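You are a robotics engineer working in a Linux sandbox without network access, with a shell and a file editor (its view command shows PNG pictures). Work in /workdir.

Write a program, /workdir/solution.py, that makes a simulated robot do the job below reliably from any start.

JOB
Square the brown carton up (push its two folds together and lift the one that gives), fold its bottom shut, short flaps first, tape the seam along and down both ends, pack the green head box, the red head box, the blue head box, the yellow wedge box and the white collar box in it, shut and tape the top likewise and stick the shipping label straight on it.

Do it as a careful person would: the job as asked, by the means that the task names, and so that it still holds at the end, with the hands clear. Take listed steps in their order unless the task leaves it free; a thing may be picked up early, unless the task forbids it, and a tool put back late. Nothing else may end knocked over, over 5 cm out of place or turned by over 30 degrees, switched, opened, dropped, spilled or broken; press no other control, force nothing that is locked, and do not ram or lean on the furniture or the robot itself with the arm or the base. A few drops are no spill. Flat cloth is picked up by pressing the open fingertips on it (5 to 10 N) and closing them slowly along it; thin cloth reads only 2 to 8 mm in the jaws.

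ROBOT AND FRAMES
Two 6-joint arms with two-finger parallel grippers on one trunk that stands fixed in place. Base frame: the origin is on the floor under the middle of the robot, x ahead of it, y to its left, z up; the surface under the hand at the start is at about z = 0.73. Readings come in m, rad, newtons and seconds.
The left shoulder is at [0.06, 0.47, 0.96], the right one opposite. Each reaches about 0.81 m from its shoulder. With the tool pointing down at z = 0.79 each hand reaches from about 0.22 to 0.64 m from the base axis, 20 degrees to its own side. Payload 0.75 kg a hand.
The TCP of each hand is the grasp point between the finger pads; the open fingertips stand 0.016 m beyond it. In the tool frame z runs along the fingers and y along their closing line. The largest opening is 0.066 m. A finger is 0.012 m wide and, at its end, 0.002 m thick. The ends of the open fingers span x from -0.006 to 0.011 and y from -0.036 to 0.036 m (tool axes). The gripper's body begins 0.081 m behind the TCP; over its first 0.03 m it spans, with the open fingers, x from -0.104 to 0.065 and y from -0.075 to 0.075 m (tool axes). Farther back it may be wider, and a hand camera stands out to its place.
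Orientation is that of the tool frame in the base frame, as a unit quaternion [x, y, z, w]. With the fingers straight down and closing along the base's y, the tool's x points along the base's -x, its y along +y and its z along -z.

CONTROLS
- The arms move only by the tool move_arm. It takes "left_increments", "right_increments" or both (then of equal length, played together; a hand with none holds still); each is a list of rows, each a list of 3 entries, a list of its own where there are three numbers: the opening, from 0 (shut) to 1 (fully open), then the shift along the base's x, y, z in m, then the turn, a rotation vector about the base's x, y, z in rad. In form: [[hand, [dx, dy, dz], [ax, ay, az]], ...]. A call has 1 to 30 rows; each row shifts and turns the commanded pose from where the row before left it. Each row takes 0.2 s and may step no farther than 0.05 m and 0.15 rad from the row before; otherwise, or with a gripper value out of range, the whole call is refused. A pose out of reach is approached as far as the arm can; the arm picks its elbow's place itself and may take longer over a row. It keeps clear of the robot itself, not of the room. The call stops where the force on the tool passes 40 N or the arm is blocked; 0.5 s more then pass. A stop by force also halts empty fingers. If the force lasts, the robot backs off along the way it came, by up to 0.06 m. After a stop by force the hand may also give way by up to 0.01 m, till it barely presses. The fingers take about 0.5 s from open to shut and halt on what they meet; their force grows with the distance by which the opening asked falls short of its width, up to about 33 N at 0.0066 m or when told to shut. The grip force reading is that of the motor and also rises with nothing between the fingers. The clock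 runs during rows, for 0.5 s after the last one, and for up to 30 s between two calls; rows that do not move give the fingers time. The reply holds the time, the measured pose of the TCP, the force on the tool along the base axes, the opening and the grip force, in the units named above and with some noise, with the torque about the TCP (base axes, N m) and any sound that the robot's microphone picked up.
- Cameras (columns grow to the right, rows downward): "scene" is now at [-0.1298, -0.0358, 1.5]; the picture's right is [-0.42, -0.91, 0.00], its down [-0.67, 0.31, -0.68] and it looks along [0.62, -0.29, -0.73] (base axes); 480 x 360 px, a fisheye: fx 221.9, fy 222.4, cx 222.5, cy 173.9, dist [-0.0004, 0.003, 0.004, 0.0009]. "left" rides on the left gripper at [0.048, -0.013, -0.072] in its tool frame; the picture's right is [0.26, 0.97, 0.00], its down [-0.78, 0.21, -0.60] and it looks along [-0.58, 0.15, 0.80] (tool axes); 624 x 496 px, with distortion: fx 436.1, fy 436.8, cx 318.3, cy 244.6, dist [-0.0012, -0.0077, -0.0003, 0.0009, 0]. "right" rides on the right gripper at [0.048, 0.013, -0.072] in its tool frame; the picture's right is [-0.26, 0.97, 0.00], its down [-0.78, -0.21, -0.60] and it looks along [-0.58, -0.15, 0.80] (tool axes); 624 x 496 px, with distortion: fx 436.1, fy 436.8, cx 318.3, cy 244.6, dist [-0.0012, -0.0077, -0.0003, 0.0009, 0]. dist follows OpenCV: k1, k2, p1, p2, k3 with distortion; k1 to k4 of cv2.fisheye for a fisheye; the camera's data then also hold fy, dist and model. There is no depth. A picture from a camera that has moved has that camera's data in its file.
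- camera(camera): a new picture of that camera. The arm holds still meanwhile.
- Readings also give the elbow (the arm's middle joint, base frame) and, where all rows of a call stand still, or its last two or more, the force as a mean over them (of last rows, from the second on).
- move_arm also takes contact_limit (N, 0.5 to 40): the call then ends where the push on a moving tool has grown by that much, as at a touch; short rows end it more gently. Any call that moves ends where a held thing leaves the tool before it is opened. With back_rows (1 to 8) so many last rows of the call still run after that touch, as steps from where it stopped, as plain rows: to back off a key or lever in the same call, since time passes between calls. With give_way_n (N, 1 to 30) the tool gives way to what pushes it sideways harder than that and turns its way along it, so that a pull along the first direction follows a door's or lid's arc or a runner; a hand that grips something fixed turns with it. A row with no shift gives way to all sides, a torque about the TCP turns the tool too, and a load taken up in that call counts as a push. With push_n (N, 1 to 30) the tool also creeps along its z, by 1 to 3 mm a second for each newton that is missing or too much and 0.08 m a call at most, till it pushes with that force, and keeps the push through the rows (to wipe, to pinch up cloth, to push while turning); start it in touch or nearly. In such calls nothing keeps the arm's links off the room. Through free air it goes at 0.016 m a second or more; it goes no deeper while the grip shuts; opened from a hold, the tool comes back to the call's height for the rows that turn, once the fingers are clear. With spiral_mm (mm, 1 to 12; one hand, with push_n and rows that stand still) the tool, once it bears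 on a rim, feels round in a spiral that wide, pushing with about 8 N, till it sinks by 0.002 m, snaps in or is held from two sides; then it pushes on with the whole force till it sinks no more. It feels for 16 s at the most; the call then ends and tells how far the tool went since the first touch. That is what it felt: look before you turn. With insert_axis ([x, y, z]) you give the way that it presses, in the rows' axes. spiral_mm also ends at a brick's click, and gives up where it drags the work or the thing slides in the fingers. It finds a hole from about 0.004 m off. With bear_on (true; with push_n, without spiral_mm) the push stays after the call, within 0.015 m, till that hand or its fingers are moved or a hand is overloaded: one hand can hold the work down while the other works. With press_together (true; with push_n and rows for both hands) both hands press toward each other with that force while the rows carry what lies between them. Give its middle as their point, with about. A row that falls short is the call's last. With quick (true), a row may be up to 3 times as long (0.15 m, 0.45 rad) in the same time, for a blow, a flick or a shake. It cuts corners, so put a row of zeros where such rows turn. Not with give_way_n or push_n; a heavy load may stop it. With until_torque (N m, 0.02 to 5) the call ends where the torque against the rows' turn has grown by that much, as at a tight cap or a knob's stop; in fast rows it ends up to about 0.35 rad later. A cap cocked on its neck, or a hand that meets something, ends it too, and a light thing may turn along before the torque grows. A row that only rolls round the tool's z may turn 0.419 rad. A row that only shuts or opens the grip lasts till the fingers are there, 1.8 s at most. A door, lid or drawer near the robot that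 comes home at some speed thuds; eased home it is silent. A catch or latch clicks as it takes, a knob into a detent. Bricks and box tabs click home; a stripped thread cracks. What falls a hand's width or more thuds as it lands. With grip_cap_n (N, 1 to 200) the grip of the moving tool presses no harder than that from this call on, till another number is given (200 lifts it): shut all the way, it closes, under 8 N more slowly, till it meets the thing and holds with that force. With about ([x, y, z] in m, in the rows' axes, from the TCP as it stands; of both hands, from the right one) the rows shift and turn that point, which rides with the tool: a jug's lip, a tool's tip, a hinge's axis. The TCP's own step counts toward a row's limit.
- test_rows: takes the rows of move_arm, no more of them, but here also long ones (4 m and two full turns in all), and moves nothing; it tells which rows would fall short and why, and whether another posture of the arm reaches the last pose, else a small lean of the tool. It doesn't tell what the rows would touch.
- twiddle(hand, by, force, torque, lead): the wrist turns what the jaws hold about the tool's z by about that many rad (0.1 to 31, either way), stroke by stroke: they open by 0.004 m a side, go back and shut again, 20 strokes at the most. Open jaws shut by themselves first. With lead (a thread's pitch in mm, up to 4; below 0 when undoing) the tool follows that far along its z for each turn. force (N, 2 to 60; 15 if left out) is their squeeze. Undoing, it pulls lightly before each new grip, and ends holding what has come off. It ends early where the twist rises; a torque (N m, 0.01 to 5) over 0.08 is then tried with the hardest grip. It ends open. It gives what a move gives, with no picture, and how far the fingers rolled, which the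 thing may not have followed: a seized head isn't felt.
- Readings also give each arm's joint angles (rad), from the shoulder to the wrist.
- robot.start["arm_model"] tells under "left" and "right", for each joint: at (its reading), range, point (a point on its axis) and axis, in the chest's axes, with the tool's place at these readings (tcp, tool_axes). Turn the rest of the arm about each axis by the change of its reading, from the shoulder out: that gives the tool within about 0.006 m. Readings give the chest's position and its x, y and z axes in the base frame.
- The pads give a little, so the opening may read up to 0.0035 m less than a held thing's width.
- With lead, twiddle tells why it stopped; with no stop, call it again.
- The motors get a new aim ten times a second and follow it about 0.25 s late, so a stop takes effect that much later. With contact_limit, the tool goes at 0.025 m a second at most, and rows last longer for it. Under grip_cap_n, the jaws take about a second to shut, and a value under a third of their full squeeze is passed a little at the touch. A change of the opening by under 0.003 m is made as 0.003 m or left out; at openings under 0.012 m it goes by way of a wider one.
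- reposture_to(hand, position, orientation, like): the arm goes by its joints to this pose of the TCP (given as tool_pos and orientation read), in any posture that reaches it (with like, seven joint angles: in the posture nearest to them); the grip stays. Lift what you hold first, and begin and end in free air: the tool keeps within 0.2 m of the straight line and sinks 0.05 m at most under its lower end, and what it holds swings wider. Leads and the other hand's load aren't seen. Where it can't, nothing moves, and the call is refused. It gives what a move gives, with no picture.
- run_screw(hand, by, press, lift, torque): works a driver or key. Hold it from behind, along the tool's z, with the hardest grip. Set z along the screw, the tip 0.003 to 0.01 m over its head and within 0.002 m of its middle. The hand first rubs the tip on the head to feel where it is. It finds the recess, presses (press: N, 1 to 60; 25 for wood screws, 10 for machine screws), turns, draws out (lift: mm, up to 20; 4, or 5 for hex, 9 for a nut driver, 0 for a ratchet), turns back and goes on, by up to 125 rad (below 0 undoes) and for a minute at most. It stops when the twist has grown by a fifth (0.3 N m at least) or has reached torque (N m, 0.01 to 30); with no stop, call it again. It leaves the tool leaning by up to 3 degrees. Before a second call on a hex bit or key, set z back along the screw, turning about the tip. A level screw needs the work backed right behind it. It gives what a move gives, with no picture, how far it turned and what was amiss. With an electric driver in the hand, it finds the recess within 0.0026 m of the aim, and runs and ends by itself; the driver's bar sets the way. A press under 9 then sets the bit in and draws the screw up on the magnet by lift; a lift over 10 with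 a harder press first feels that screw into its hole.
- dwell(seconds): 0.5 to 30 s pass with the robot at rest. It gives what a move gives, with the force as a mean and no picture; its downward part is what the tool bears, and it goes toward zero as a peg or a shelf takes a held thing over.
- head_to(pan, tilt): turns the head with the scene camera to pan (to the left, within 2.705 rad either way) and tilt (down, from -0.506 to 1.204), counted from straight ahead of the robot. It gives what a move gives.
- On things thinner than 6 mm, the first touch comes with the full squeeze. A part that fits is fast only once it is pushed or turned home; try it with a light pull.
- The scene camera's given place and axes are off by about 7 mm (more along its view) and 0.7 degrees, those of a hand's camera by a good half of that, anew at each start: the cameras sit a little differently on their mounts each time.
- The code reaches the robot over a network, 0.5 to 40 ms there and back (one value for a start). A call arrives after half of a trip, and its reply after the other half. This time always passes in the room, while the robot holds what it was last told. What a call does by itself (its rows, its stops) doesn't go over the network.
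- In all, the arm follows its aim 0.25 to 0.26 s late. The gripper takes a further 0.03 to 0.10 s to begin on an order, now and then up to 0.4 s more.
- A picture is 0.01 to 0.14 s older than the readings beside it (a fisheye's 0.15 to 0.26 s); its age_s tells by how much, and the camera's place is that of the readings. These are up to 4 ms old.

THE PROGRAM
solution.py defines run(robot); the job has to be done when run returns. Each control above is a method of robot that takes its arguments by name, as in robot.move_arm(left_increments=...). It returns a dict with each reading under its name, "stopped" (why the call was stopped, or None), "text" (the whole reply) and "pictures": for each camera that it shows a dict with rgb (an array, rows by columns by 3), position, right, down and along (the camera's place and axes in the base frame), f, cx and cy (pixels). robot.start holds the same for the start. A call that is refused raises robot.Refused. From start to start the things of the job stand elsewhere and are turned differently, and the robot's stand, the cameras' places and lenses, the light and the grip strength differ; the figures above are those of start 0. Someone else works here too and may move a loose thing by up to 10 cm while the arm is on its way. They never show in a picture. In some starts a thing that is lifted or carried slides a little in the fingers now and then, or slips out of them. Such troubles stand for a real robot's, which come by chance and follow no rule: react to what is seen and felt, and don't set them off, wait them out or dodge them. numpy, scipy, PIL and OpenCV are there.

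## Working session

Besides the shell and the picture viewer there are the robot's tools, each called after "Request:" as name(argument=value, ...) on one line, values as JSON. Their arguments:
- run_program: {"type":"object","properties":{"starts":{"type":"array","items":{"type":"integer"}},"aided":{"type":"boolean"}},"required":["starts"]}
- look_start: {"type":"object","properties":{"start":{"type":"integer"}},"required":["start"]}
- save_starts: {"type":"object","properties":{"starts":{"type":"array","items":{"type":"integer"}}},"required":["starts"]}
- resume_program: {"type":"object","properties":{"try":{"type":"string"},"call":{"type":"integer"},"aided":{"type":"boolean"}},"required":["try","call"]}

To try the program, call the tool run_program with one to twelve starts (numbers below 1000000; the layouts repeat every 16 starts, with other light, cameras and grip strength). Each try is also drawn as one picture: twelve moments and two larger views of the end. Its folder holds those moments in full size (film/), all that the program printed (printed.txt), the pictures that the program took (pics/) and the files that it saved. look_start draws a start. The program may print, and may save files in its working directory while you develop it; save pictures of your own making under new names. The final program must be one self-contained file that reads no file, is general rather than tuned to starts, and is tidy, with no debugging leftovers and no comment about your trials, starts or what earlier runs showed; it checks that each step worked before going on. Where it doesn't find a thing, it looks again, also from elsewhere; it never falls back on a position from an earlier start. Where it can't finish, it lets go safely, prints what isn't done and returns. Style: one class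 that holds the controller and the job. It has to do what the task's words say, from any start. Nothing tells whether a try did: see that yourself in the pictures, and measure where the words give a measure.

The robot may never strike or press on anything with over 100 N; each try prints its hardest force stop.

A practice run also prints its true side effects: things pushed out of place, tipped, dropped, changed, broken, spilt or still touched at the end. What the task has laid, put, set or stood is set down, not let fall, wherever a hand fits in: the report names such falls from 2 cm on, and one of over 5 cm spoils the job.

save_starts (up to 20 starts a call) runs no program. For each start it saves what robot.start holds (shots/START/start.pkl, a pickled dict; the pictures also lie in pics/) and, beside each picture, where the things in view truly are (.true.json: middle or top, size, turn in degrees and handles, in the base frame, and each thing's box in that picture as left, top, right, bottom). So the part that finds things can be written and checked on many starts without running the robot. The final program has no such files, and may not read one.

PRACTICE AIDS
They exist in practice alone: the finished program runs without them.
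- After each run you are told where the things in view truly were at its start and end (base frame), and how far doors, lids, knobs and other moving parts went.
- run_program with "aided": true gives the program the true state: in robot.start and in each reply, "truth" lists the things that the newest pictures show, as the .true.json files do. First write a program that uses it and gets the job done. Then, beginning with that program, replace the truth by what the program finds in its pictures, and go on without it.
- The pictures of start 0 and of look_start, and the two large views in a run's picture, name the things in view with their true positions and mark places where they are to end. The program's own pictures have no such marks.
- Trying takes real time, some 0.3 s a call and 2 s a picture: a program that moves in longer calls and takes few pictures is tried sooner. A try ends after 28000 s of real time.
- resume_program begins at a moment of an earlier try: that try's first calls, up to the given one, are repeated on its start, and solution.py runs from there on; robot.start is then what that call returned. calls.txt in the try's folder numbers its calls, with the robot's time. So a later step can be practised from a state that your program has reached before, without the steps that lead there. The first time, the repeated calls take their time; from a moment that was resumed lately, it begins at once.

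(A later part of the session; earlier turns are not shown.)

```bash
cd /workdir; wc -l src/*.py; cat src/00_head.py src/10_geom.py src/20_kin.py
```

```text
   51 src/00_head.py
  170 src/10_geom.py
  132 src/20_kin.py
  260 src/30_vis.py
  231 src/40_ctrl.py
  169 src/50_see.py
  179 src/60_boxes.py
  143 src/70_square.py
  172 src/75_flaps.py
  143 src/80_tape.py
   48 src/85_pack.py
  125 src/90_label.py
  101 src/95_job.py
 1924 total
"""Squares, tapes, packs and labels a carton with two arms.

Poses are 4 x 4 matrices in the base frame. Lengths are in metres, forces in newtons, joint angles in
radians and all other angles in degrees.
"""
import math
from functools import partial
from itertools import product

import cv2
import numpy as np
from scipy.ndimage import map_coordinates
from scipy.spatial.transform import Rotation

X, Y, UP = np.eye(3)
HANDS = ('left', 'right')
OTHER = {'left': 'right', 'right': 'left'}
SIDE = {'left': 1, 'right': -1}

# The arms.
SHOULDER = {hand: np.array([.06, .47 * SIDE[hand], .96]) for hand in HANDS}
UPPER_ARM, FOREARM, TOOL, ELBOW_BEND = .3059, .3, .1997, .1957
LIMITS = np.array([[-3.054, 3.054], [-1.815, 1.2217], [.035, 3.106],
                   [-3.054, 3.054], [-1.8326, 2.199], [-3.054, 3.054]])
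SERVO_GIVE = 1 / np.array([75., 260., 150., 38., 95., 40.])  # rad per N m, seen by the motors
LINK_GIVE = np.array([0, .0002, .0005, .006, .005, 0])  # rad per N m, unseen by the motors
DROOP = np.array([0, .0027, .0028, .01, .01, 0])  # rad per N m of the arm's own weight
STICTION = np.array([.003, .003, .002, .003, .003, .004])  # rad
LOADED_STICTION = np.array([0, .0009, .0015, 0, 0, 0])  # rad per N m of the arm's own weight
STRIDE = np.array([1, 1, .8, .45, .45, .3])  # how much of the arm each joint swings
JAW = .066
TIP = np.array([.0035, 0, .017])
LENS = {hand: (np.array([.048, -.013 * SIDE[hand], -.072]), np.array([-.58, .15 * SIDE[hand], .8]))
        for hand in HANDS}
FINGER_BALLS = np.array([[.0035, .002, .011, .006], [.002, .006, -.005, .01],
                         [0, .011, -.025, .015], [-.003, .016, -.05, .02]])
PALM_BALLS = np.array(
    [[x, y, -.095, .022] for x in (-.02, .01) for y in (-.055, -.028, 0, .028, .055)]
    + [[-.085, 0, -.108, .034], [-.05, 0, -.12, .025], [.05, .013, -.08, .018], [.05, -.013, -.08, .018],
       [0, 0, -.135, .04], [0, 0, -.17, .04], [0, 0, -.2, .045]])

# The things.
TABLE = .73
LENGTH, WIDTH, HEIGHT, FLAP, BOARD = .22, .15, .096, .076, .0035
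BOXES = {'green': (.092, .03, .03), 'red': (.098, .033, .033), 'blue': (.104, .035, .035),
         'yellow': (.07, .04, .03), 'white': (.08, .045, .028)}
BOX_WEIGHTS = {'green': 3., 'red': 4., 'blue': 5., 'yellow': 1., 'white': 1.}
LABEL, FEEDER = (.114, .076), (.118, .12, .075)
GUN_HEIGHT = .029  # of its handle's middle as it lies; the gun's x runs from there to its nose
ROLLER = np.array([.231, -.0326, 0])
ROLL = np.array([.1285, .0265, 0])


# Geometry.

def unit(v):
    return np.asarray(v, float) / np.linalg.norm(v)


def cos(degrees):
    return math.cos(math.radians(degrees))


def sin(degrees):
    return math.sin(math.radians(degrees))


def rx(a):
    return np.array([[1, 0, 0], [0, cos(a), -sin(a)], [0, sin(a), cos(a)]])


def ry(a):
    return np.array([[cos(a), 0, sin(a)], [0, 1, 0], [-sin(a), 0, cos(a)]])


def rz(a):
    return np.array([[cos(a), -sin(a), 0], [sin(a), cos(a), 0], [0, 0, 1]])


def rotvec(matrix):
    return Rotation.from_matrix(matrix).as_rotvec()


def rotation(vector):
    return cv2.Rodrigues(np.array(vector, float))[0]


def wrap(angle, period=360):
    return (angle + period / 2) % period - period / 2


def pose(position=(0, 0, 0), axes=None):
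    frame = np.eye(4)
    frame[:3, 3] = position
    if axes is not None:
        frame[:3, :3] = axes
    return frame


def turned(axes):
    return pose(axes=axes)


def flat(place, height=TABLE):
    """The pose of a place on the table, given as x, y and heading."""
    return pose([place[0], place[1], height], rz(place[2]))


def bearing(vector):
    return math.degrees(math.atan2(vector[1], vector[0]))


def inverse(frame):
    return pose(-frame[:3, :3].T @ frame[:3, 3], frame[:3, :3].T)


def apply(frame, points):
    return np.asarray(points, float) @ frame[:3, :3].T + frame[:3, 3]


def shifted(frame, step):
    return pose(frame[:3, 3] + step, frame[:3, :3])


def nudged(frame, twist):
    return frame @ pose(twist[:3], rotation(twist[3:]))


def difference(a, b):
    """The shift and the rotation vector from pose a to pose b."""
    return np.r_[b[:3, 3] - a[:3, 3], rotvec(b[:3, :3] @ a[:3, :3].T)]


def moved(frame, twist):
    return pose(frame[:3, 3] + twist[:3], rotation(twist[3:]) @ frame[:3, :3])


def blend(a, b, share):
    return moved(a, difference(a, b) * share)


def aim(toward, tilt=0, roll=0):
    """Tool axes: straight down, leaned by tilt to point toward a heading, then rolled."""
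    return rz(toward) @ ry(180 - tilt) @ rz(roll)


def tip_at(point, axes, tip=TIP):
    return pose(np.asarray(point, float) - axes @ tip, axes)


def eye_at(hand, point, distance, axes):
    """The tool pose from which that hand's camera looks at a point."""
    place, along = LENS[hand]
    return tip_at(point, axes, place + distance * unit(along))


# Shapes are lists of convex parts, each an array of its corners.

CUBE = np.array([[x, y, z] for x in (-.5, .5) for y in (-.5, .5) for z in (-.5, .5)])


def slab(size, middle=(0, 0, 0)):
    return CUBE * size + middle


def drum(middle, radius, low, high):
    return np.array([[radius * cos(a), radius * sin(a), z] for a in range(0, 360, 15) for z in (low, high)]) + middle


def placed(frame, parts):
    return [apply(frame, part) for part in parts]


def bounds(frame, parts):
    """A box round parts that are given in a frame, as its pose and half its size."""
    low, high = np.vstack(parts).min(0), np.vstack(parts).max(0)
    return frame @ pose((low + high) / 2), (high - low) / 2


def region(low, high):
    return bounds(pose(), [low, high])


def carton_parts(corner=90., upper=(0, 0, 0, 0), lower=(0, 0, 0, 0)):
    """Walls and flaps about the carton's middle, in the order -y, -x, +y, +x; a flap is shut at 90 degrees."""
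    long, short = X * LENGTH, np.array([-cos(corner), sin(corner), 0]) * WIDTH
    ring = np.array([long, 0 * long, short, short + long]) - (long + short) / 2
    parts = []
    for k in range(4):
        run = ring[(k + 1) % 4] - ring[k]
        size = np.linalg.norm(run)
        wall = pose(ring[k] + run / 2, rz(bearing(run))) @ pose(Y * BOARD / 2)
        half = HEIGHT / 2 - .004 * (k % 2)
        parts.append(apply(wall, slab((size, BOARD, 2 * half))))
        for end, angle in ((1, upper[k]), (-1, lower[k])):
            hinge = wall @ pose(UP * end * half, rx(end * angle))
            parts.append(apply(hinge, slab((size - .006, BOARD, FLAP), UP * end * FLAP / 2)))
    return parts


def lying_pose(place, corner):
    """The carton lying on a long wall, whose middle is at the place and whose left fold is toward its heading."""
    return flat(place, TABLE + BOARD) @ pose([-cos(corner) * WIDTH / 2, 0, sin(corner) * WIDTH / 2], rx(90))


def gun_layers(frame):
    handle = np.vstack([slab((.134, .022, .022), X * .002), slab((.134, .013, .031), X * .002)])
    span = apply(pose((.197, .005, 0), rz(-64.5)), slab((.098, .001, .048)))
    return [('red', placed(frame, [handle, drum(ROLL, .0375, .025, .026)])),
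            ('brown', placed(frame, [drum(ROLL, .053, -.0255, .0255), span, drum(ROLLER, .013, -.024, .024)]))]


def feeder_layers(place):
    """The place is that of the label; its heading leads from the loose end to the feeder."""
    label = slab((*LABEL, .0002), UP * FEEDER[2])
    body = slab(FEEDER, (.026, 0, FEEDER[2] / 2))
    return [('paper', placed(flat(place), [label])), ('grey', placed(flat(place), [label, body]))]


def box_layers(name, place, floor=TABLE):
    return [(name, placed(flat(place, floor), [slab(BOXES[name], UP * BOXES[name][2] / 2)]))]


# Kinematics.

def chain(hand, q):
    """The tool's pose, and a point on each joint's axis with its direction."""
    s, d = -SIDE[hand], np.degrees(q)
    waist = rz(s * d[0])
    elbow = SHOULDER[hand] + waist @ ry(d[1] + math.degrees(ELBOW_BEND))[:, 2] * UPPER_ARM
    forearm = waist @ ry(d[1] + d[2])
    wrist = elbow + forearm[:, 2] * FOREARM
    palm = forearm @ rz(s * d[3]) @ ry(d[4])
    points = np.array([SHOULDER[hand], SHOULDER[hand], elbow, elbow, wrist, wrist])
    axes = np.array([s * UP, waist[:, 1], waist[:, 1], s * forearm[:, 2], palm[:, 1], s * palm[:, 2]])
    return pose(wrist + palm[:, 2] * TOOL, palm @ rz(s * d[5])), points, axes


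def forward(hand, q):
    return chain(hand, q)[0]


def solve(hand, frame, near=None, bend=1):
    """Joint angles for a tool pose, or None: those nearest to near, else those with the wrist bent that way."""
    s, wrist = -SIDE[hand], frame[:3, 3] - frame[:3, 2] * TOOL - SHOULDER[hand]
    reach = np.linalg.norm(wrist)
    if not .05 < reach < UPPER_ARM + FOREARM - 1e-4:
        return None
    waist, pitch = math.atan2(wrist[1], wrist[0]), math.acos(wrist[2] / reach)
    upper = pitch - math.acos((UPPER_ARM ** 2 + reach ** 2 - FOREARM ** 2) / (2 * UPPER_ARM * reach))
    fore = pitch + math.acos((FOREARM ** 2 + reach ** 2 - UPPER_ARM ** 2) / (2 * FOREARM * reach))
    m = (rz(math.degrees(waist)) @ ry(math.degrees(fore))).T @ frame[:3, :3]
    found = []
    for b in (bend,) if near is None else (1, -1):
        q = np.array([s * waist, upper - ELBOW_BEND, fore - upper + ELBOW_BEND,
                      s * math.atan2(b * m[1, 2], b * m[0, 2]), b * math.acos(np.clip(m[2, 2], -1, 1)),
                      s * math.atan2(b * m[2, 1], -b * m[2, 0])])
        if near is None:
            return q
        q[[3, 5]] += 2 * np.pi * np.round((near - q)[[3, 5]] / (2 * np.pi))
        found.append(q)
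    return min(found, key=lambda q: np.abs(q - near).sum())


def margin(q):
    """How far the joints are from their limits and the elbow from being straight."""
    return -1. if q is None else min(np.min(q - LIMITS[:, 0]), np.min(LIMITS[:, 1] - q), q[2] - .55)


def gravity(hand, q):
    """The torque of the arm's own weight on each joint."""
    tool, points, axes = chain(hand, q)
    shoulder, elbow, wrist = points[::2]
    masses = ((.8, shoulder + .7 * (elbow - shoulder), 2), (.7, (elbow + wrist) / 2, 3),
              (1., wrist + .085 * tool[:3, 2] - .008 * tool[:3, 0], 6))
    torque = np.zeros(6)
    for mass, middle, joints in masses:
        arm = middle - points[:joints]
        torque[:joints] += 9.81 * mass * (arm[:, 0] * axes[:joints, 1] - arm[:, 1] * axes[:joints, 0])
    return torque


def hand_balls(opening):
    finger = FINGER_BALLS + [0, opening / 2, 0, 0]
    return np.vstack([finger, finger * [1, -1, 1, 1], PALM_BALLS])


def arm_balls(hand, q, balls):
    """Middles and radii of balls that cover the arm, with the given ones at its tool."""
    tool, points, _ = chain(hand, q)
    shoulder, elbow, wrist = points[::2]
    shares = np.arange(6)[:, None] / 6
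    middles = [apply(tool, balls[:, :3]), elbow + shares * (wrist - elbow), shoulder + shares[4:] * (elbow - shoulder)]
    return np.vstack(middles), np.r_[balls[:, 3], .055, .045, .04, .04, .04, .04, .05, .05]


def distances(points, boxes):
    """The signed distance from each point to the nearest of the boxes."""
    frames, halves = np.array([frame for frame, _ in boxes]), np.array([half for _, half in boxes])
    excess = np.abs((points - frames[:, None, :3, 3]) @ frames[:, :3, :3]) - halves[:, None]
    return (np.linalg.norm(np.maximum(excess, 0), axis=2) + np.minimum(excess.max(2), 0)).min(0)


def clearance(hand, q, opening, boxes):
    points, radii = arm_balls(hand, q, hand_balls(opening))
    return (distances(points, boxes) - radii).min()


def plan(start, goal, gap, room):
    """Joint-space waypoints whose gap to the surroundings is room, and near the ends as wide as they allow."""
    ends = ((start, gap(start)), (goal, gap(goal)))
    random = np.random.default_rng(0)

    def apart(a, b):
        return np.linalg.norm((a - b) * STRIDE, axis=-1)

    def free(a, b):
        steps = np.linspace(a, b, int(apart(a, b) / .03) + 2)[1:]
        return all(gap(q) >= min(room, *(g - .002 + .08 * apart(q, end) for end, g in ends)) for q in steps)

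    if free(start, goal):
        return [start, goal]
    trees = ([[start]], [[goal]])
    for attempt in range(2000):
        q = start + (goal - start) * random.random() + random.normal(size=6) * (.25 + attempt * .001) / STRIDE ** .5
        q = np.clip(q, LIMITS[:, 0] + .1, LIMITS[:, 1] - .1)
        if abs(q[4]) < .3 or q[4] * start[4] < 0 and q[4] * goal[4] < 0 or margin(q) < 0:
            continue
        halves = []
        for tree in trees:
            branch = tree[apart(np.array([b[-1] for b in tree]), q).argmin()]
            short = branch[-1] + (q - branch[-1]) * min(1, .15 / apart(branch[-1], q))
            if free(branch[-1], q):
                tree.append(branch + [q])
                halves.append(tree[-1])
            elif abs(short[4]) > .15 and free(branch[-1], short):
                tree.append(branch + [short])
        if len(halves) == 2:
            break
    else:
        return None
    way = halves[0] + halves[1][-2::-1]
    for _ in range(25):
        (i, u), (j, v) = (divmod(share, 1) for share in np.sort(random.random(2)) * (len(way) - 1))
        i, j = int(i), int(j)
        a, b = way[i] + u * (way[i + 1] - way[i]), way[j] + v * (way[j + 1] - way[j])
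        if i < j and min(abs(a[4]), abs(b[4])) > .15 and free(a, b):
            way = way[:i + 1] + [a, b] + way[j + 1:]
    kept = [0]
    while kept[-1] < len(way) - 1:
        i = kept[-1]
        kept.append(next((j for j in range(len(way) - 1, i + 1, -1) if free(way[i], way[j])), i + 1))
    return [way[i] for i in kept]
```

```bash
cd /workdir; cat src/30_vis.py
```

```text
# Vision. A view is a picture with its camera's data; a layer is a colour's name with the parts that have it.

def project(view, camera, points):
    c, d = apply(inverse(camera), points), view['dist']
    if view['model'] == 'fisheye':
        r = np.hypot(c[:, 0], c[:, 1]) + 1e-12
        t = np.arctan2(r, c[:, 2])
        xy = c[:, :2] * (t * (1 + d[0] * t ** 2 + d[1] * t ** 4 + d[2] * t ** 6 + d[3] * t ** 8) / r)[:, None]
    else:
        u, v = (c[:, :2] / np.maximum(c[:, 2:], 1e-3)).T
        r2 = np.minimum(u * u + v * v, 2.)
        k = 1 + d[0] * r2 + d[1] * r2 ** 2 + d[4] * r2 ** 3
        bend = np.clip([2 * d[2] * u * v + d[3] * (r2 + 2 * u * u), d[2] * (r2 + 2 * v * v) + 2 * d[3] * u * v], -.1, .1)
        xy = np.column_stack([u * k, v * k]) + bend.T
    return xy * view['focal'] + view['middle']


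def sample(image, pixels):
    return map_coordinates(image, [pixels[..., 1], pixels[..., 0]], order=1)


def disc(radius):
    return cv2.getStructuringElement(cv2.MORPH_ELLIPSE, (2 * radius + 1,) * 2)


def chroma(view):
    """Logarithms of red over blue, of green over both, and of the brightness."""
    r, g, b = np.log(cv2.GaussianBlur(view['rgb'], (0, 0), .8) + 4).transpose(2, 0, 1)
    return np.array([r - b, g - (r + b) / 2, np.maximum(np.maximum(r, g), b)])


def table_grid(step, height):
    x, y = np.mgrid[.15:.72:step, -.8:.45:step]
    return np.dstack([x, y, np.full(x.shape, height)])


def mat_colour(views):
    """The chroma of the mat, which is the bluest large patch on the table."""
    found = []
    for view in views:
        pixels = project(view, view['pose'], table_grid(.005, TABLE)[10:-20, 25:-25].reshape(-1, 3))
        found.append(np.column_stack([sample(channel, pixels) for channel in chroma(view)]))
    found = np.vstack(found)
    found = found[found[:, 2] > np.percentile(found[found[:, 2] > 0, 2], 75) - .8]
    mat = np.percentile(found, 15, axis=0)
    for _ in range(5):
        mat = np.median(found[np.abs(found[:, 0] - mat[0]) < .08], axis=0)
    return mat


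def colour_maps(view, mat):
    """For each colour, how surely each pixel has it."""
    warm, green, bright = chroma(view) - mat[:, None, None].astype(np.float32)
    yellowish = green - np.maximum(.16, .28 * warm - .15)
    reddish = -green - .1 * warm - .03
    neutral = ((warm - .15) / .15, (.55 - warm) / .15, (.15 - np.abs(green)) / .1)
    tests = {'brown': ((warm - .58) / .3, -reddish / .1, -yellowish / .1),
             'tape': ((warm - 1.1) / .2, -reddish / .1, -yellowish / .1),
             'yellow': ((warm - .8) / .4, yellowish / .1),
             'red': ((warm - .65) / .4, reddish / .15),
             'green': ((green - .25) / .25, (.65 - warm) / .2),
             'blue': ((-.2 - warm) / .2,),
             'plain': ((warm - .1) / .15, *neutral[1:]),
             'white': (*neutral, (bright + .45) / .3),
             'paper': (*neutral, (bright - .2) / .3),
             'grey': ((warm - .1) / .15, *neutral[1:], (np.abs(bright + .1) - .3) / .2),
             'dark': ((warm + .1) / .1, (1. - warm) / .2, (.2 - np.abs(green)) / .1, (-.65 - bright) / .2)}
    maps = {name: np.clip(.5 + np.minimum.reduce(terms), 0, 1) for name, terms in tests.items()}
    for name in (*BOXES, 'paper'):  # closes the gaps that the lettering leaves
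        maps[name] = cv2.morphologyEx(maps[name], cv2.MORPH_CLOSE, disc(4))
    return maps


def contours(view, camera, parts, step):
    """Each part's outline as a polygon whose points lie at a share of the way between two numbered corners."""
    found, first = [], 0
    for part in parts:
        local = apply(inverse(camera), part)
        if local[:, 2].min() > .02:
            ring = cv2.convexHull((local[:, :2] / local[:, 2:]).astype(np.float32), returnPoints=False).ravel()
            after = np.roll(ring, -1)
            counts = np.maximum(1, np.linalg.norm(part[ring] - part[after], axis=1) / step).astype(int)
            a, b, n = np.repeat(ring, counts), np.repeat(after, counts), np.repeat(counts, counts)
            share = (np.arange(len(n)) - np.repeat(np.cumsum(counts) - counts, counts)) / n
            polygon = project(view, camera, part[a] + share[:, None] * (part[b] - part[a]))
            found.append((polygon, a + first, b + first, share + .5 / n))
        first += len(part)
    return found


def paint(view, outlines):
    mask = np.zeros(view['rgb'].shape[:2], np.uint8)
    for polygon, *_ in outlines:
        cv2.fillConvexPoly(mask, np.round(np.clip(polygon, -9000, 9000) * 16).astype(np.int32), 1, shift=4)
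    return mask


def hide(view, parts):
    """Has the pixels that show these parts ignored."""
    view['blind'] = np.maximum(view['blind'], paint(view, contours(view, view['pose'], parts, .06)))


def cover(view, layers):
    """How many pixels of the layers have their colour, how many can be seen, and how many of it lie just outside."""
    inside = seen = outside = 0.
    for colour, parts in layers:
        mask = paint(view, contours(view, view['pose'], parts, .06))
        x, y, w, h = cv2.boundingRect(mask)
        window = np.s_[max(y - 8, 0):y + h + 8, max(x - 8, 0):x + w + 8]
        mask, clear = mask[window], 1 - view['blind'][window]
        found = view['colours'][colour][window] * clear
        inside += (found * mask).sum()
        seen += (clear * mask).sum()
        outside += (found * (cv2.dilate(mask, disc(6)) - mask)).sum()
    return inside, seen, outside


def match(view, layers):
    """The layers' agreement with the view, from 0 to 1."""
    inside, seen, outside = cover(view, layers)
    return inside / (seen + outside + 30)


def search(views, model, start, spans, rounds=4):
    """Scans one parameter after the other for the layers that cover most of their colour and least else."""
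    def score(x):
        return sum(2.3 * inside - seen for inside, seen, _ in (cover(view, model(x)) for view in views))

    x = np.array(start, float)
    for scale in .55 ** np.arange(rounds):
        for step in np.diag(spans)[np.nonzero(spans)]:
            x = max((x + step * scale * k / 3 for k in (0, 1, -1, 2, -2, 3, -3)), key=score)
    return x


def find_edges(view, camera, layers, reach):
    """Where the layers' outlines are seen: two corners, the share between them, the pixel and the normal."""
    found, first = [(np.zeros(0, int), np.zeros(0, int), np.zeros(0), np.zeros((0, 2)), np.zeros((0, 2)))], 0
    along = np.arange(-reach - 4., reach + 5.)
    for colour, parts in layers:
        outlines = contours(view, camera, parts, .006)
        first, base = first + sum(map(len, parts)), first
        if not outlines:
            continue
        mask = paint(view, outlines).astype(np.float32)
        pixel, a, b, share = (np.concatenate(column) for column in zip(*outlines))
        run = np.vstack([np.roll(polygon, -1, 0) - polygon for polygon, *_ in outlines])
        pixel, normal = pixel + run / 2, run[:, ::-1] * [1, -1] / (np.linalg.norm(run, axis=1)[:, None] + 1e-9)
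        keep = np.nonzero((sample(mask, pixel - 3 * normal) > .9) & (sample(mask, pixel + 3 * normal) < .1))[0]
        line = pixel[keep, None] + normal[keep, None] * along[:, None]
        level, clear = sample(view['colours'][colour], line), sample(1 - view['blind'], line) > .9
        windows = [np.lib.stride_tricks.sliding_window_view(v, 9, axis=1) for v in (level, clear)]
        drop = windows[0] @ np.array([1, 1, 1, 1, 0, -1, -1, -1, -1]) / 4 * windows[1].all(2)
        best = (drop * (1 - .3 * np.abs(along[4:-4]) / reach)).argmax(1)
        sure = drop[np.arange(len(keep)), best] > .45
        keep, best = keep[sure], best[sure]
        line = pixel[keep, None] + normal[keep, None] * (along[best + 4, None] + np.arange(-3, 4))[..., None]
        rgb = np.dstack([sample(view['rgb'][..., c], line) for c in range(3)])
        contrast = rgb[:, :1] - rgb[:, -1:]
        filled = np.clip(((rgb - rgb[:, -1:]) * contrast).sum(2) / ((contrast ** 2).sum(2) + 1), 0, 1).sum(1)
        found.append((a[keep] + base, b[keep] + base, share[keep],
                      line[:, 3] + normal[keep] * (filled - 3.5)[:, None], normal[keep]))
    return [np.concatenate(column) for column in zip(*found)]


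def fit(views, model, start, spread, reaches=(12, 7, 4, 3), cameras=None):
    """Fits the outlines of model(x) to the edges in the views; cameras(x) gives their poses if these are sought too.

    Returns the parameters, their uncertainty and the number of edge points that agree in each view.
    """
    def poses(x):
        return cameras(x) if cameras else [view['pose'] for view in views]

    def misses(x):
        corners = np.vstack([part for _, parts in model(x) for part in parts])
        return [((project(view, camera, corners[a] + share[:, None] * (corners[b] - corners[a])) - pixel) * normal).sum(1)
                for view, camera, (a, b, share, pixel, normal) in zip(views, poses(x), edges)]

    x, spread = np.array(start, float), np.array(spread, float)
    for reach in reaches:
        edges = [find_edges(view, camera, model(x), reach) for view, camera in zip(views, poses(x))]
        miss = np.concatenate(misses(x))
        slope = np.column_stack([(np.concatenate(misses(x + step * 1e-3)) - miss) * 1e3 for step in np.diag(spread)])
        scale, step = max(reach / 3, 1.), np.zeros(len(x))
        for _ in range(6):
            weight = 1 / (1 + ((miss + slope @ step) / scale) ** 2) ** 2 / (2 * scale) ** 2
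            certainty = slope.T @ (slope * weight[:, None]) + np.eye(len(x))
            step = -np.linalg.solve(certainty, slope.T @ (weight * miss) + (x - start) / spread)
        x += step * spread
    return x, np.sqrt(np.diag(np.linalg.inv(certainty))) * spread, [int((np.abs(m) < 1.5).sum()) for m in misses(x)]


def blobs(view, colour, height, inner, outer, count):
    """Places on the table where a disc is most of that colour and a ring round it least."""
    grid = table_grid(.004, height)
    pixels = project(view, view['pose'], grid.reshape(-1, 3))
    top = sample(view['colours'][colour] * (1 - view['blind']), pixels).reshape(grid.shape[:2])
    radius = np.hypot(*np.mgrid[-outer - .016:outer + .018:.004, -outer - .016:outer + .018:.004])
    core, ring = radius < inner, np.abs(radius - outer - .008) < .008
    score = cv2.filter2D(top, -1, core / core.sum() - ring / ring.sum())
    for _ in range(count):
        best = np.unravel_index(score.argmax(), score.shape)
        if score[best] < .2:
            return
        yield grid[best][:2]
        score[np.linalg.norm(grid - grid[best], axis=2) < outer] = 0


def camera_pose(view, offsets, mount):
    frame = view['read']
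    if 'joints' in view:
        frame = forward(view['camera'], view['joints'] + offsets) @ frame
    return nudged(frame, mount)


def require(condition, failure):
    if not condition:
        raise RuntimeError(failure)


PLINTH = slab((.27, 1.3, .1), (.04, 0, .78))
FURNITURE = [region((-1, -.6, 0), (.175, .6, .83)), region((-1, -.2, 0), (-.03, .2, 1.7)),
             bounds(pose((.63, -.42, TABLE), ry(17)), [slab((.2, .58, .28), (.1, 0, .14))])]  # the last holds the leaflet
GUN_HEAD = slab((.07, .07, .058), (.213, -.015, GUN_HEIGHT))
# By what a thing is first told: a colour, its height, the radii of a disc within it and of one round it, the
# disc's middle in the thing's axes, and the headings to try.
SIGNS = {'carton': ('brown', .008, .11, .22, (-.075, 0), range(45, 136, 9)),
         'gun': ('red', .055, .03, .042, ROLL[:2], range(-180, 180, 10)),
         'label': ('paper', FEEDER[2], .03, .07, (0, 0), range(-80, 81, 10)),
         **{name: (name, .016, .02, .06, (0, 0), range(0, 180, 12)) for name in BOXES}}
TITLES = {'carton': 'carton', 'gun': 'tape gun', 'label': 'label', **{name: name + ' box' for name in BOXES}}

# Where the work is done.
HEAD = {'pan': -.4, 'tilt': 1.}
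PARKED = {'left': pose((.3, .55, 1.05), aim(0)), 'right': pose((.22, -.7, 1.05), aim(-50))}
SURVEY = {'right': ((.37, -.2), [(-30, 15, 60), (60, 45, -150), (90, 45, 120), (-60, 45, -150), (-180, 30, 90)]),
          'left': ((.38, .03), [(-180, 15, -60), (-120, 45, -120), (30, 45, 150), (-30, 30, -90), (-90, 45, 150)])}
LOOKOUTS = [('left', (.45, .25)), ('left', (.45, 0)), ('right', (.5, -.25)), ('right', (.5, -.55))]
WORK_AREA = [region((.1, -.46, 0), (x, y, 1)) for x, y in ((.335, .19), (.385, .15), (.43, .115), (.475, .04))]
SQUARING, FOLDING, BOTTOM_TAPING = np.array([[.335, -.145, 92], [.33, -.075, 98], [.297, -.237, 103.5]])
PACKING, TOP_TAPING = np.array([[.295, -.075, 92], [.308, -.23, 103]])
OPEN_CARTON = bounds(flat(PACKING), [slab((LENGTH, .28, .16), UP * .08)])
GUN_GRIP, GUN_SWING = pose((.054, 0, -.003), aim(0, 10)), 28
GUN_HELD = inverse(pose((.049, 0, -.005), aim(0, 37.5)))  # swung in the fingers till it rests on the hand's camera
GUN_BALLS = np.array([[x, 0, 0, .016] for x in (-.055, -.03, 0, .03, .06)]
                     + [[*(ROLL + rz(a) @ (.03, 0, z)), .027] for a in range(0, 360, 60) for z in (-.008, .008)]
                     + [[.2, -.02, z, .022] for z in (-.015, .015)] + [[*ROLLER[:2], z, .014] for z in (-.018, 0, .018)])
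GUN_REST = np.array([.33, -.65, 0])
PACKING_TILT = 20
GRIP_HEIGHTS = {'green': .022, 'red': .022, 'blue': .031, 'yellow': .022, 'white': .022}
# Where each box goes: how far from the seam, how it leans as it is let down, and how high it lies.
LANES = {'green': (.052, 20, 0), 'red': (-.0505, -20, 0), 'blue': (0, 0, 0),
         'yellow': (.047, 17, .028), 'white': (-.044, -15, .031)}
CONTENTS = slab((.14, .135, .07), (.01, 0, -.008))
PEELING = ((.045, .002), (0, -.002), (.002, .01), (.009, .025), (.021, .045), (.04, .065), (.05, .095))
LAYING = ((-.024, .1, 18), (-.022, .06, 18), (-.009, .035, 20), (-.001, .012, 24), (.06, .012, 25))
DRAG_POINTS = {'left': (.09, .06, .011), 'right': (-.12, 0, .015)}
PUSHES = ((2, 10), (2, 22), (2.5, 33), (3.5, 33), (6, 32), (10, 27), (15, 22), (22, 19), (32, 15), (45, 12), (50, 10), (65, 8), (85, 7))
```

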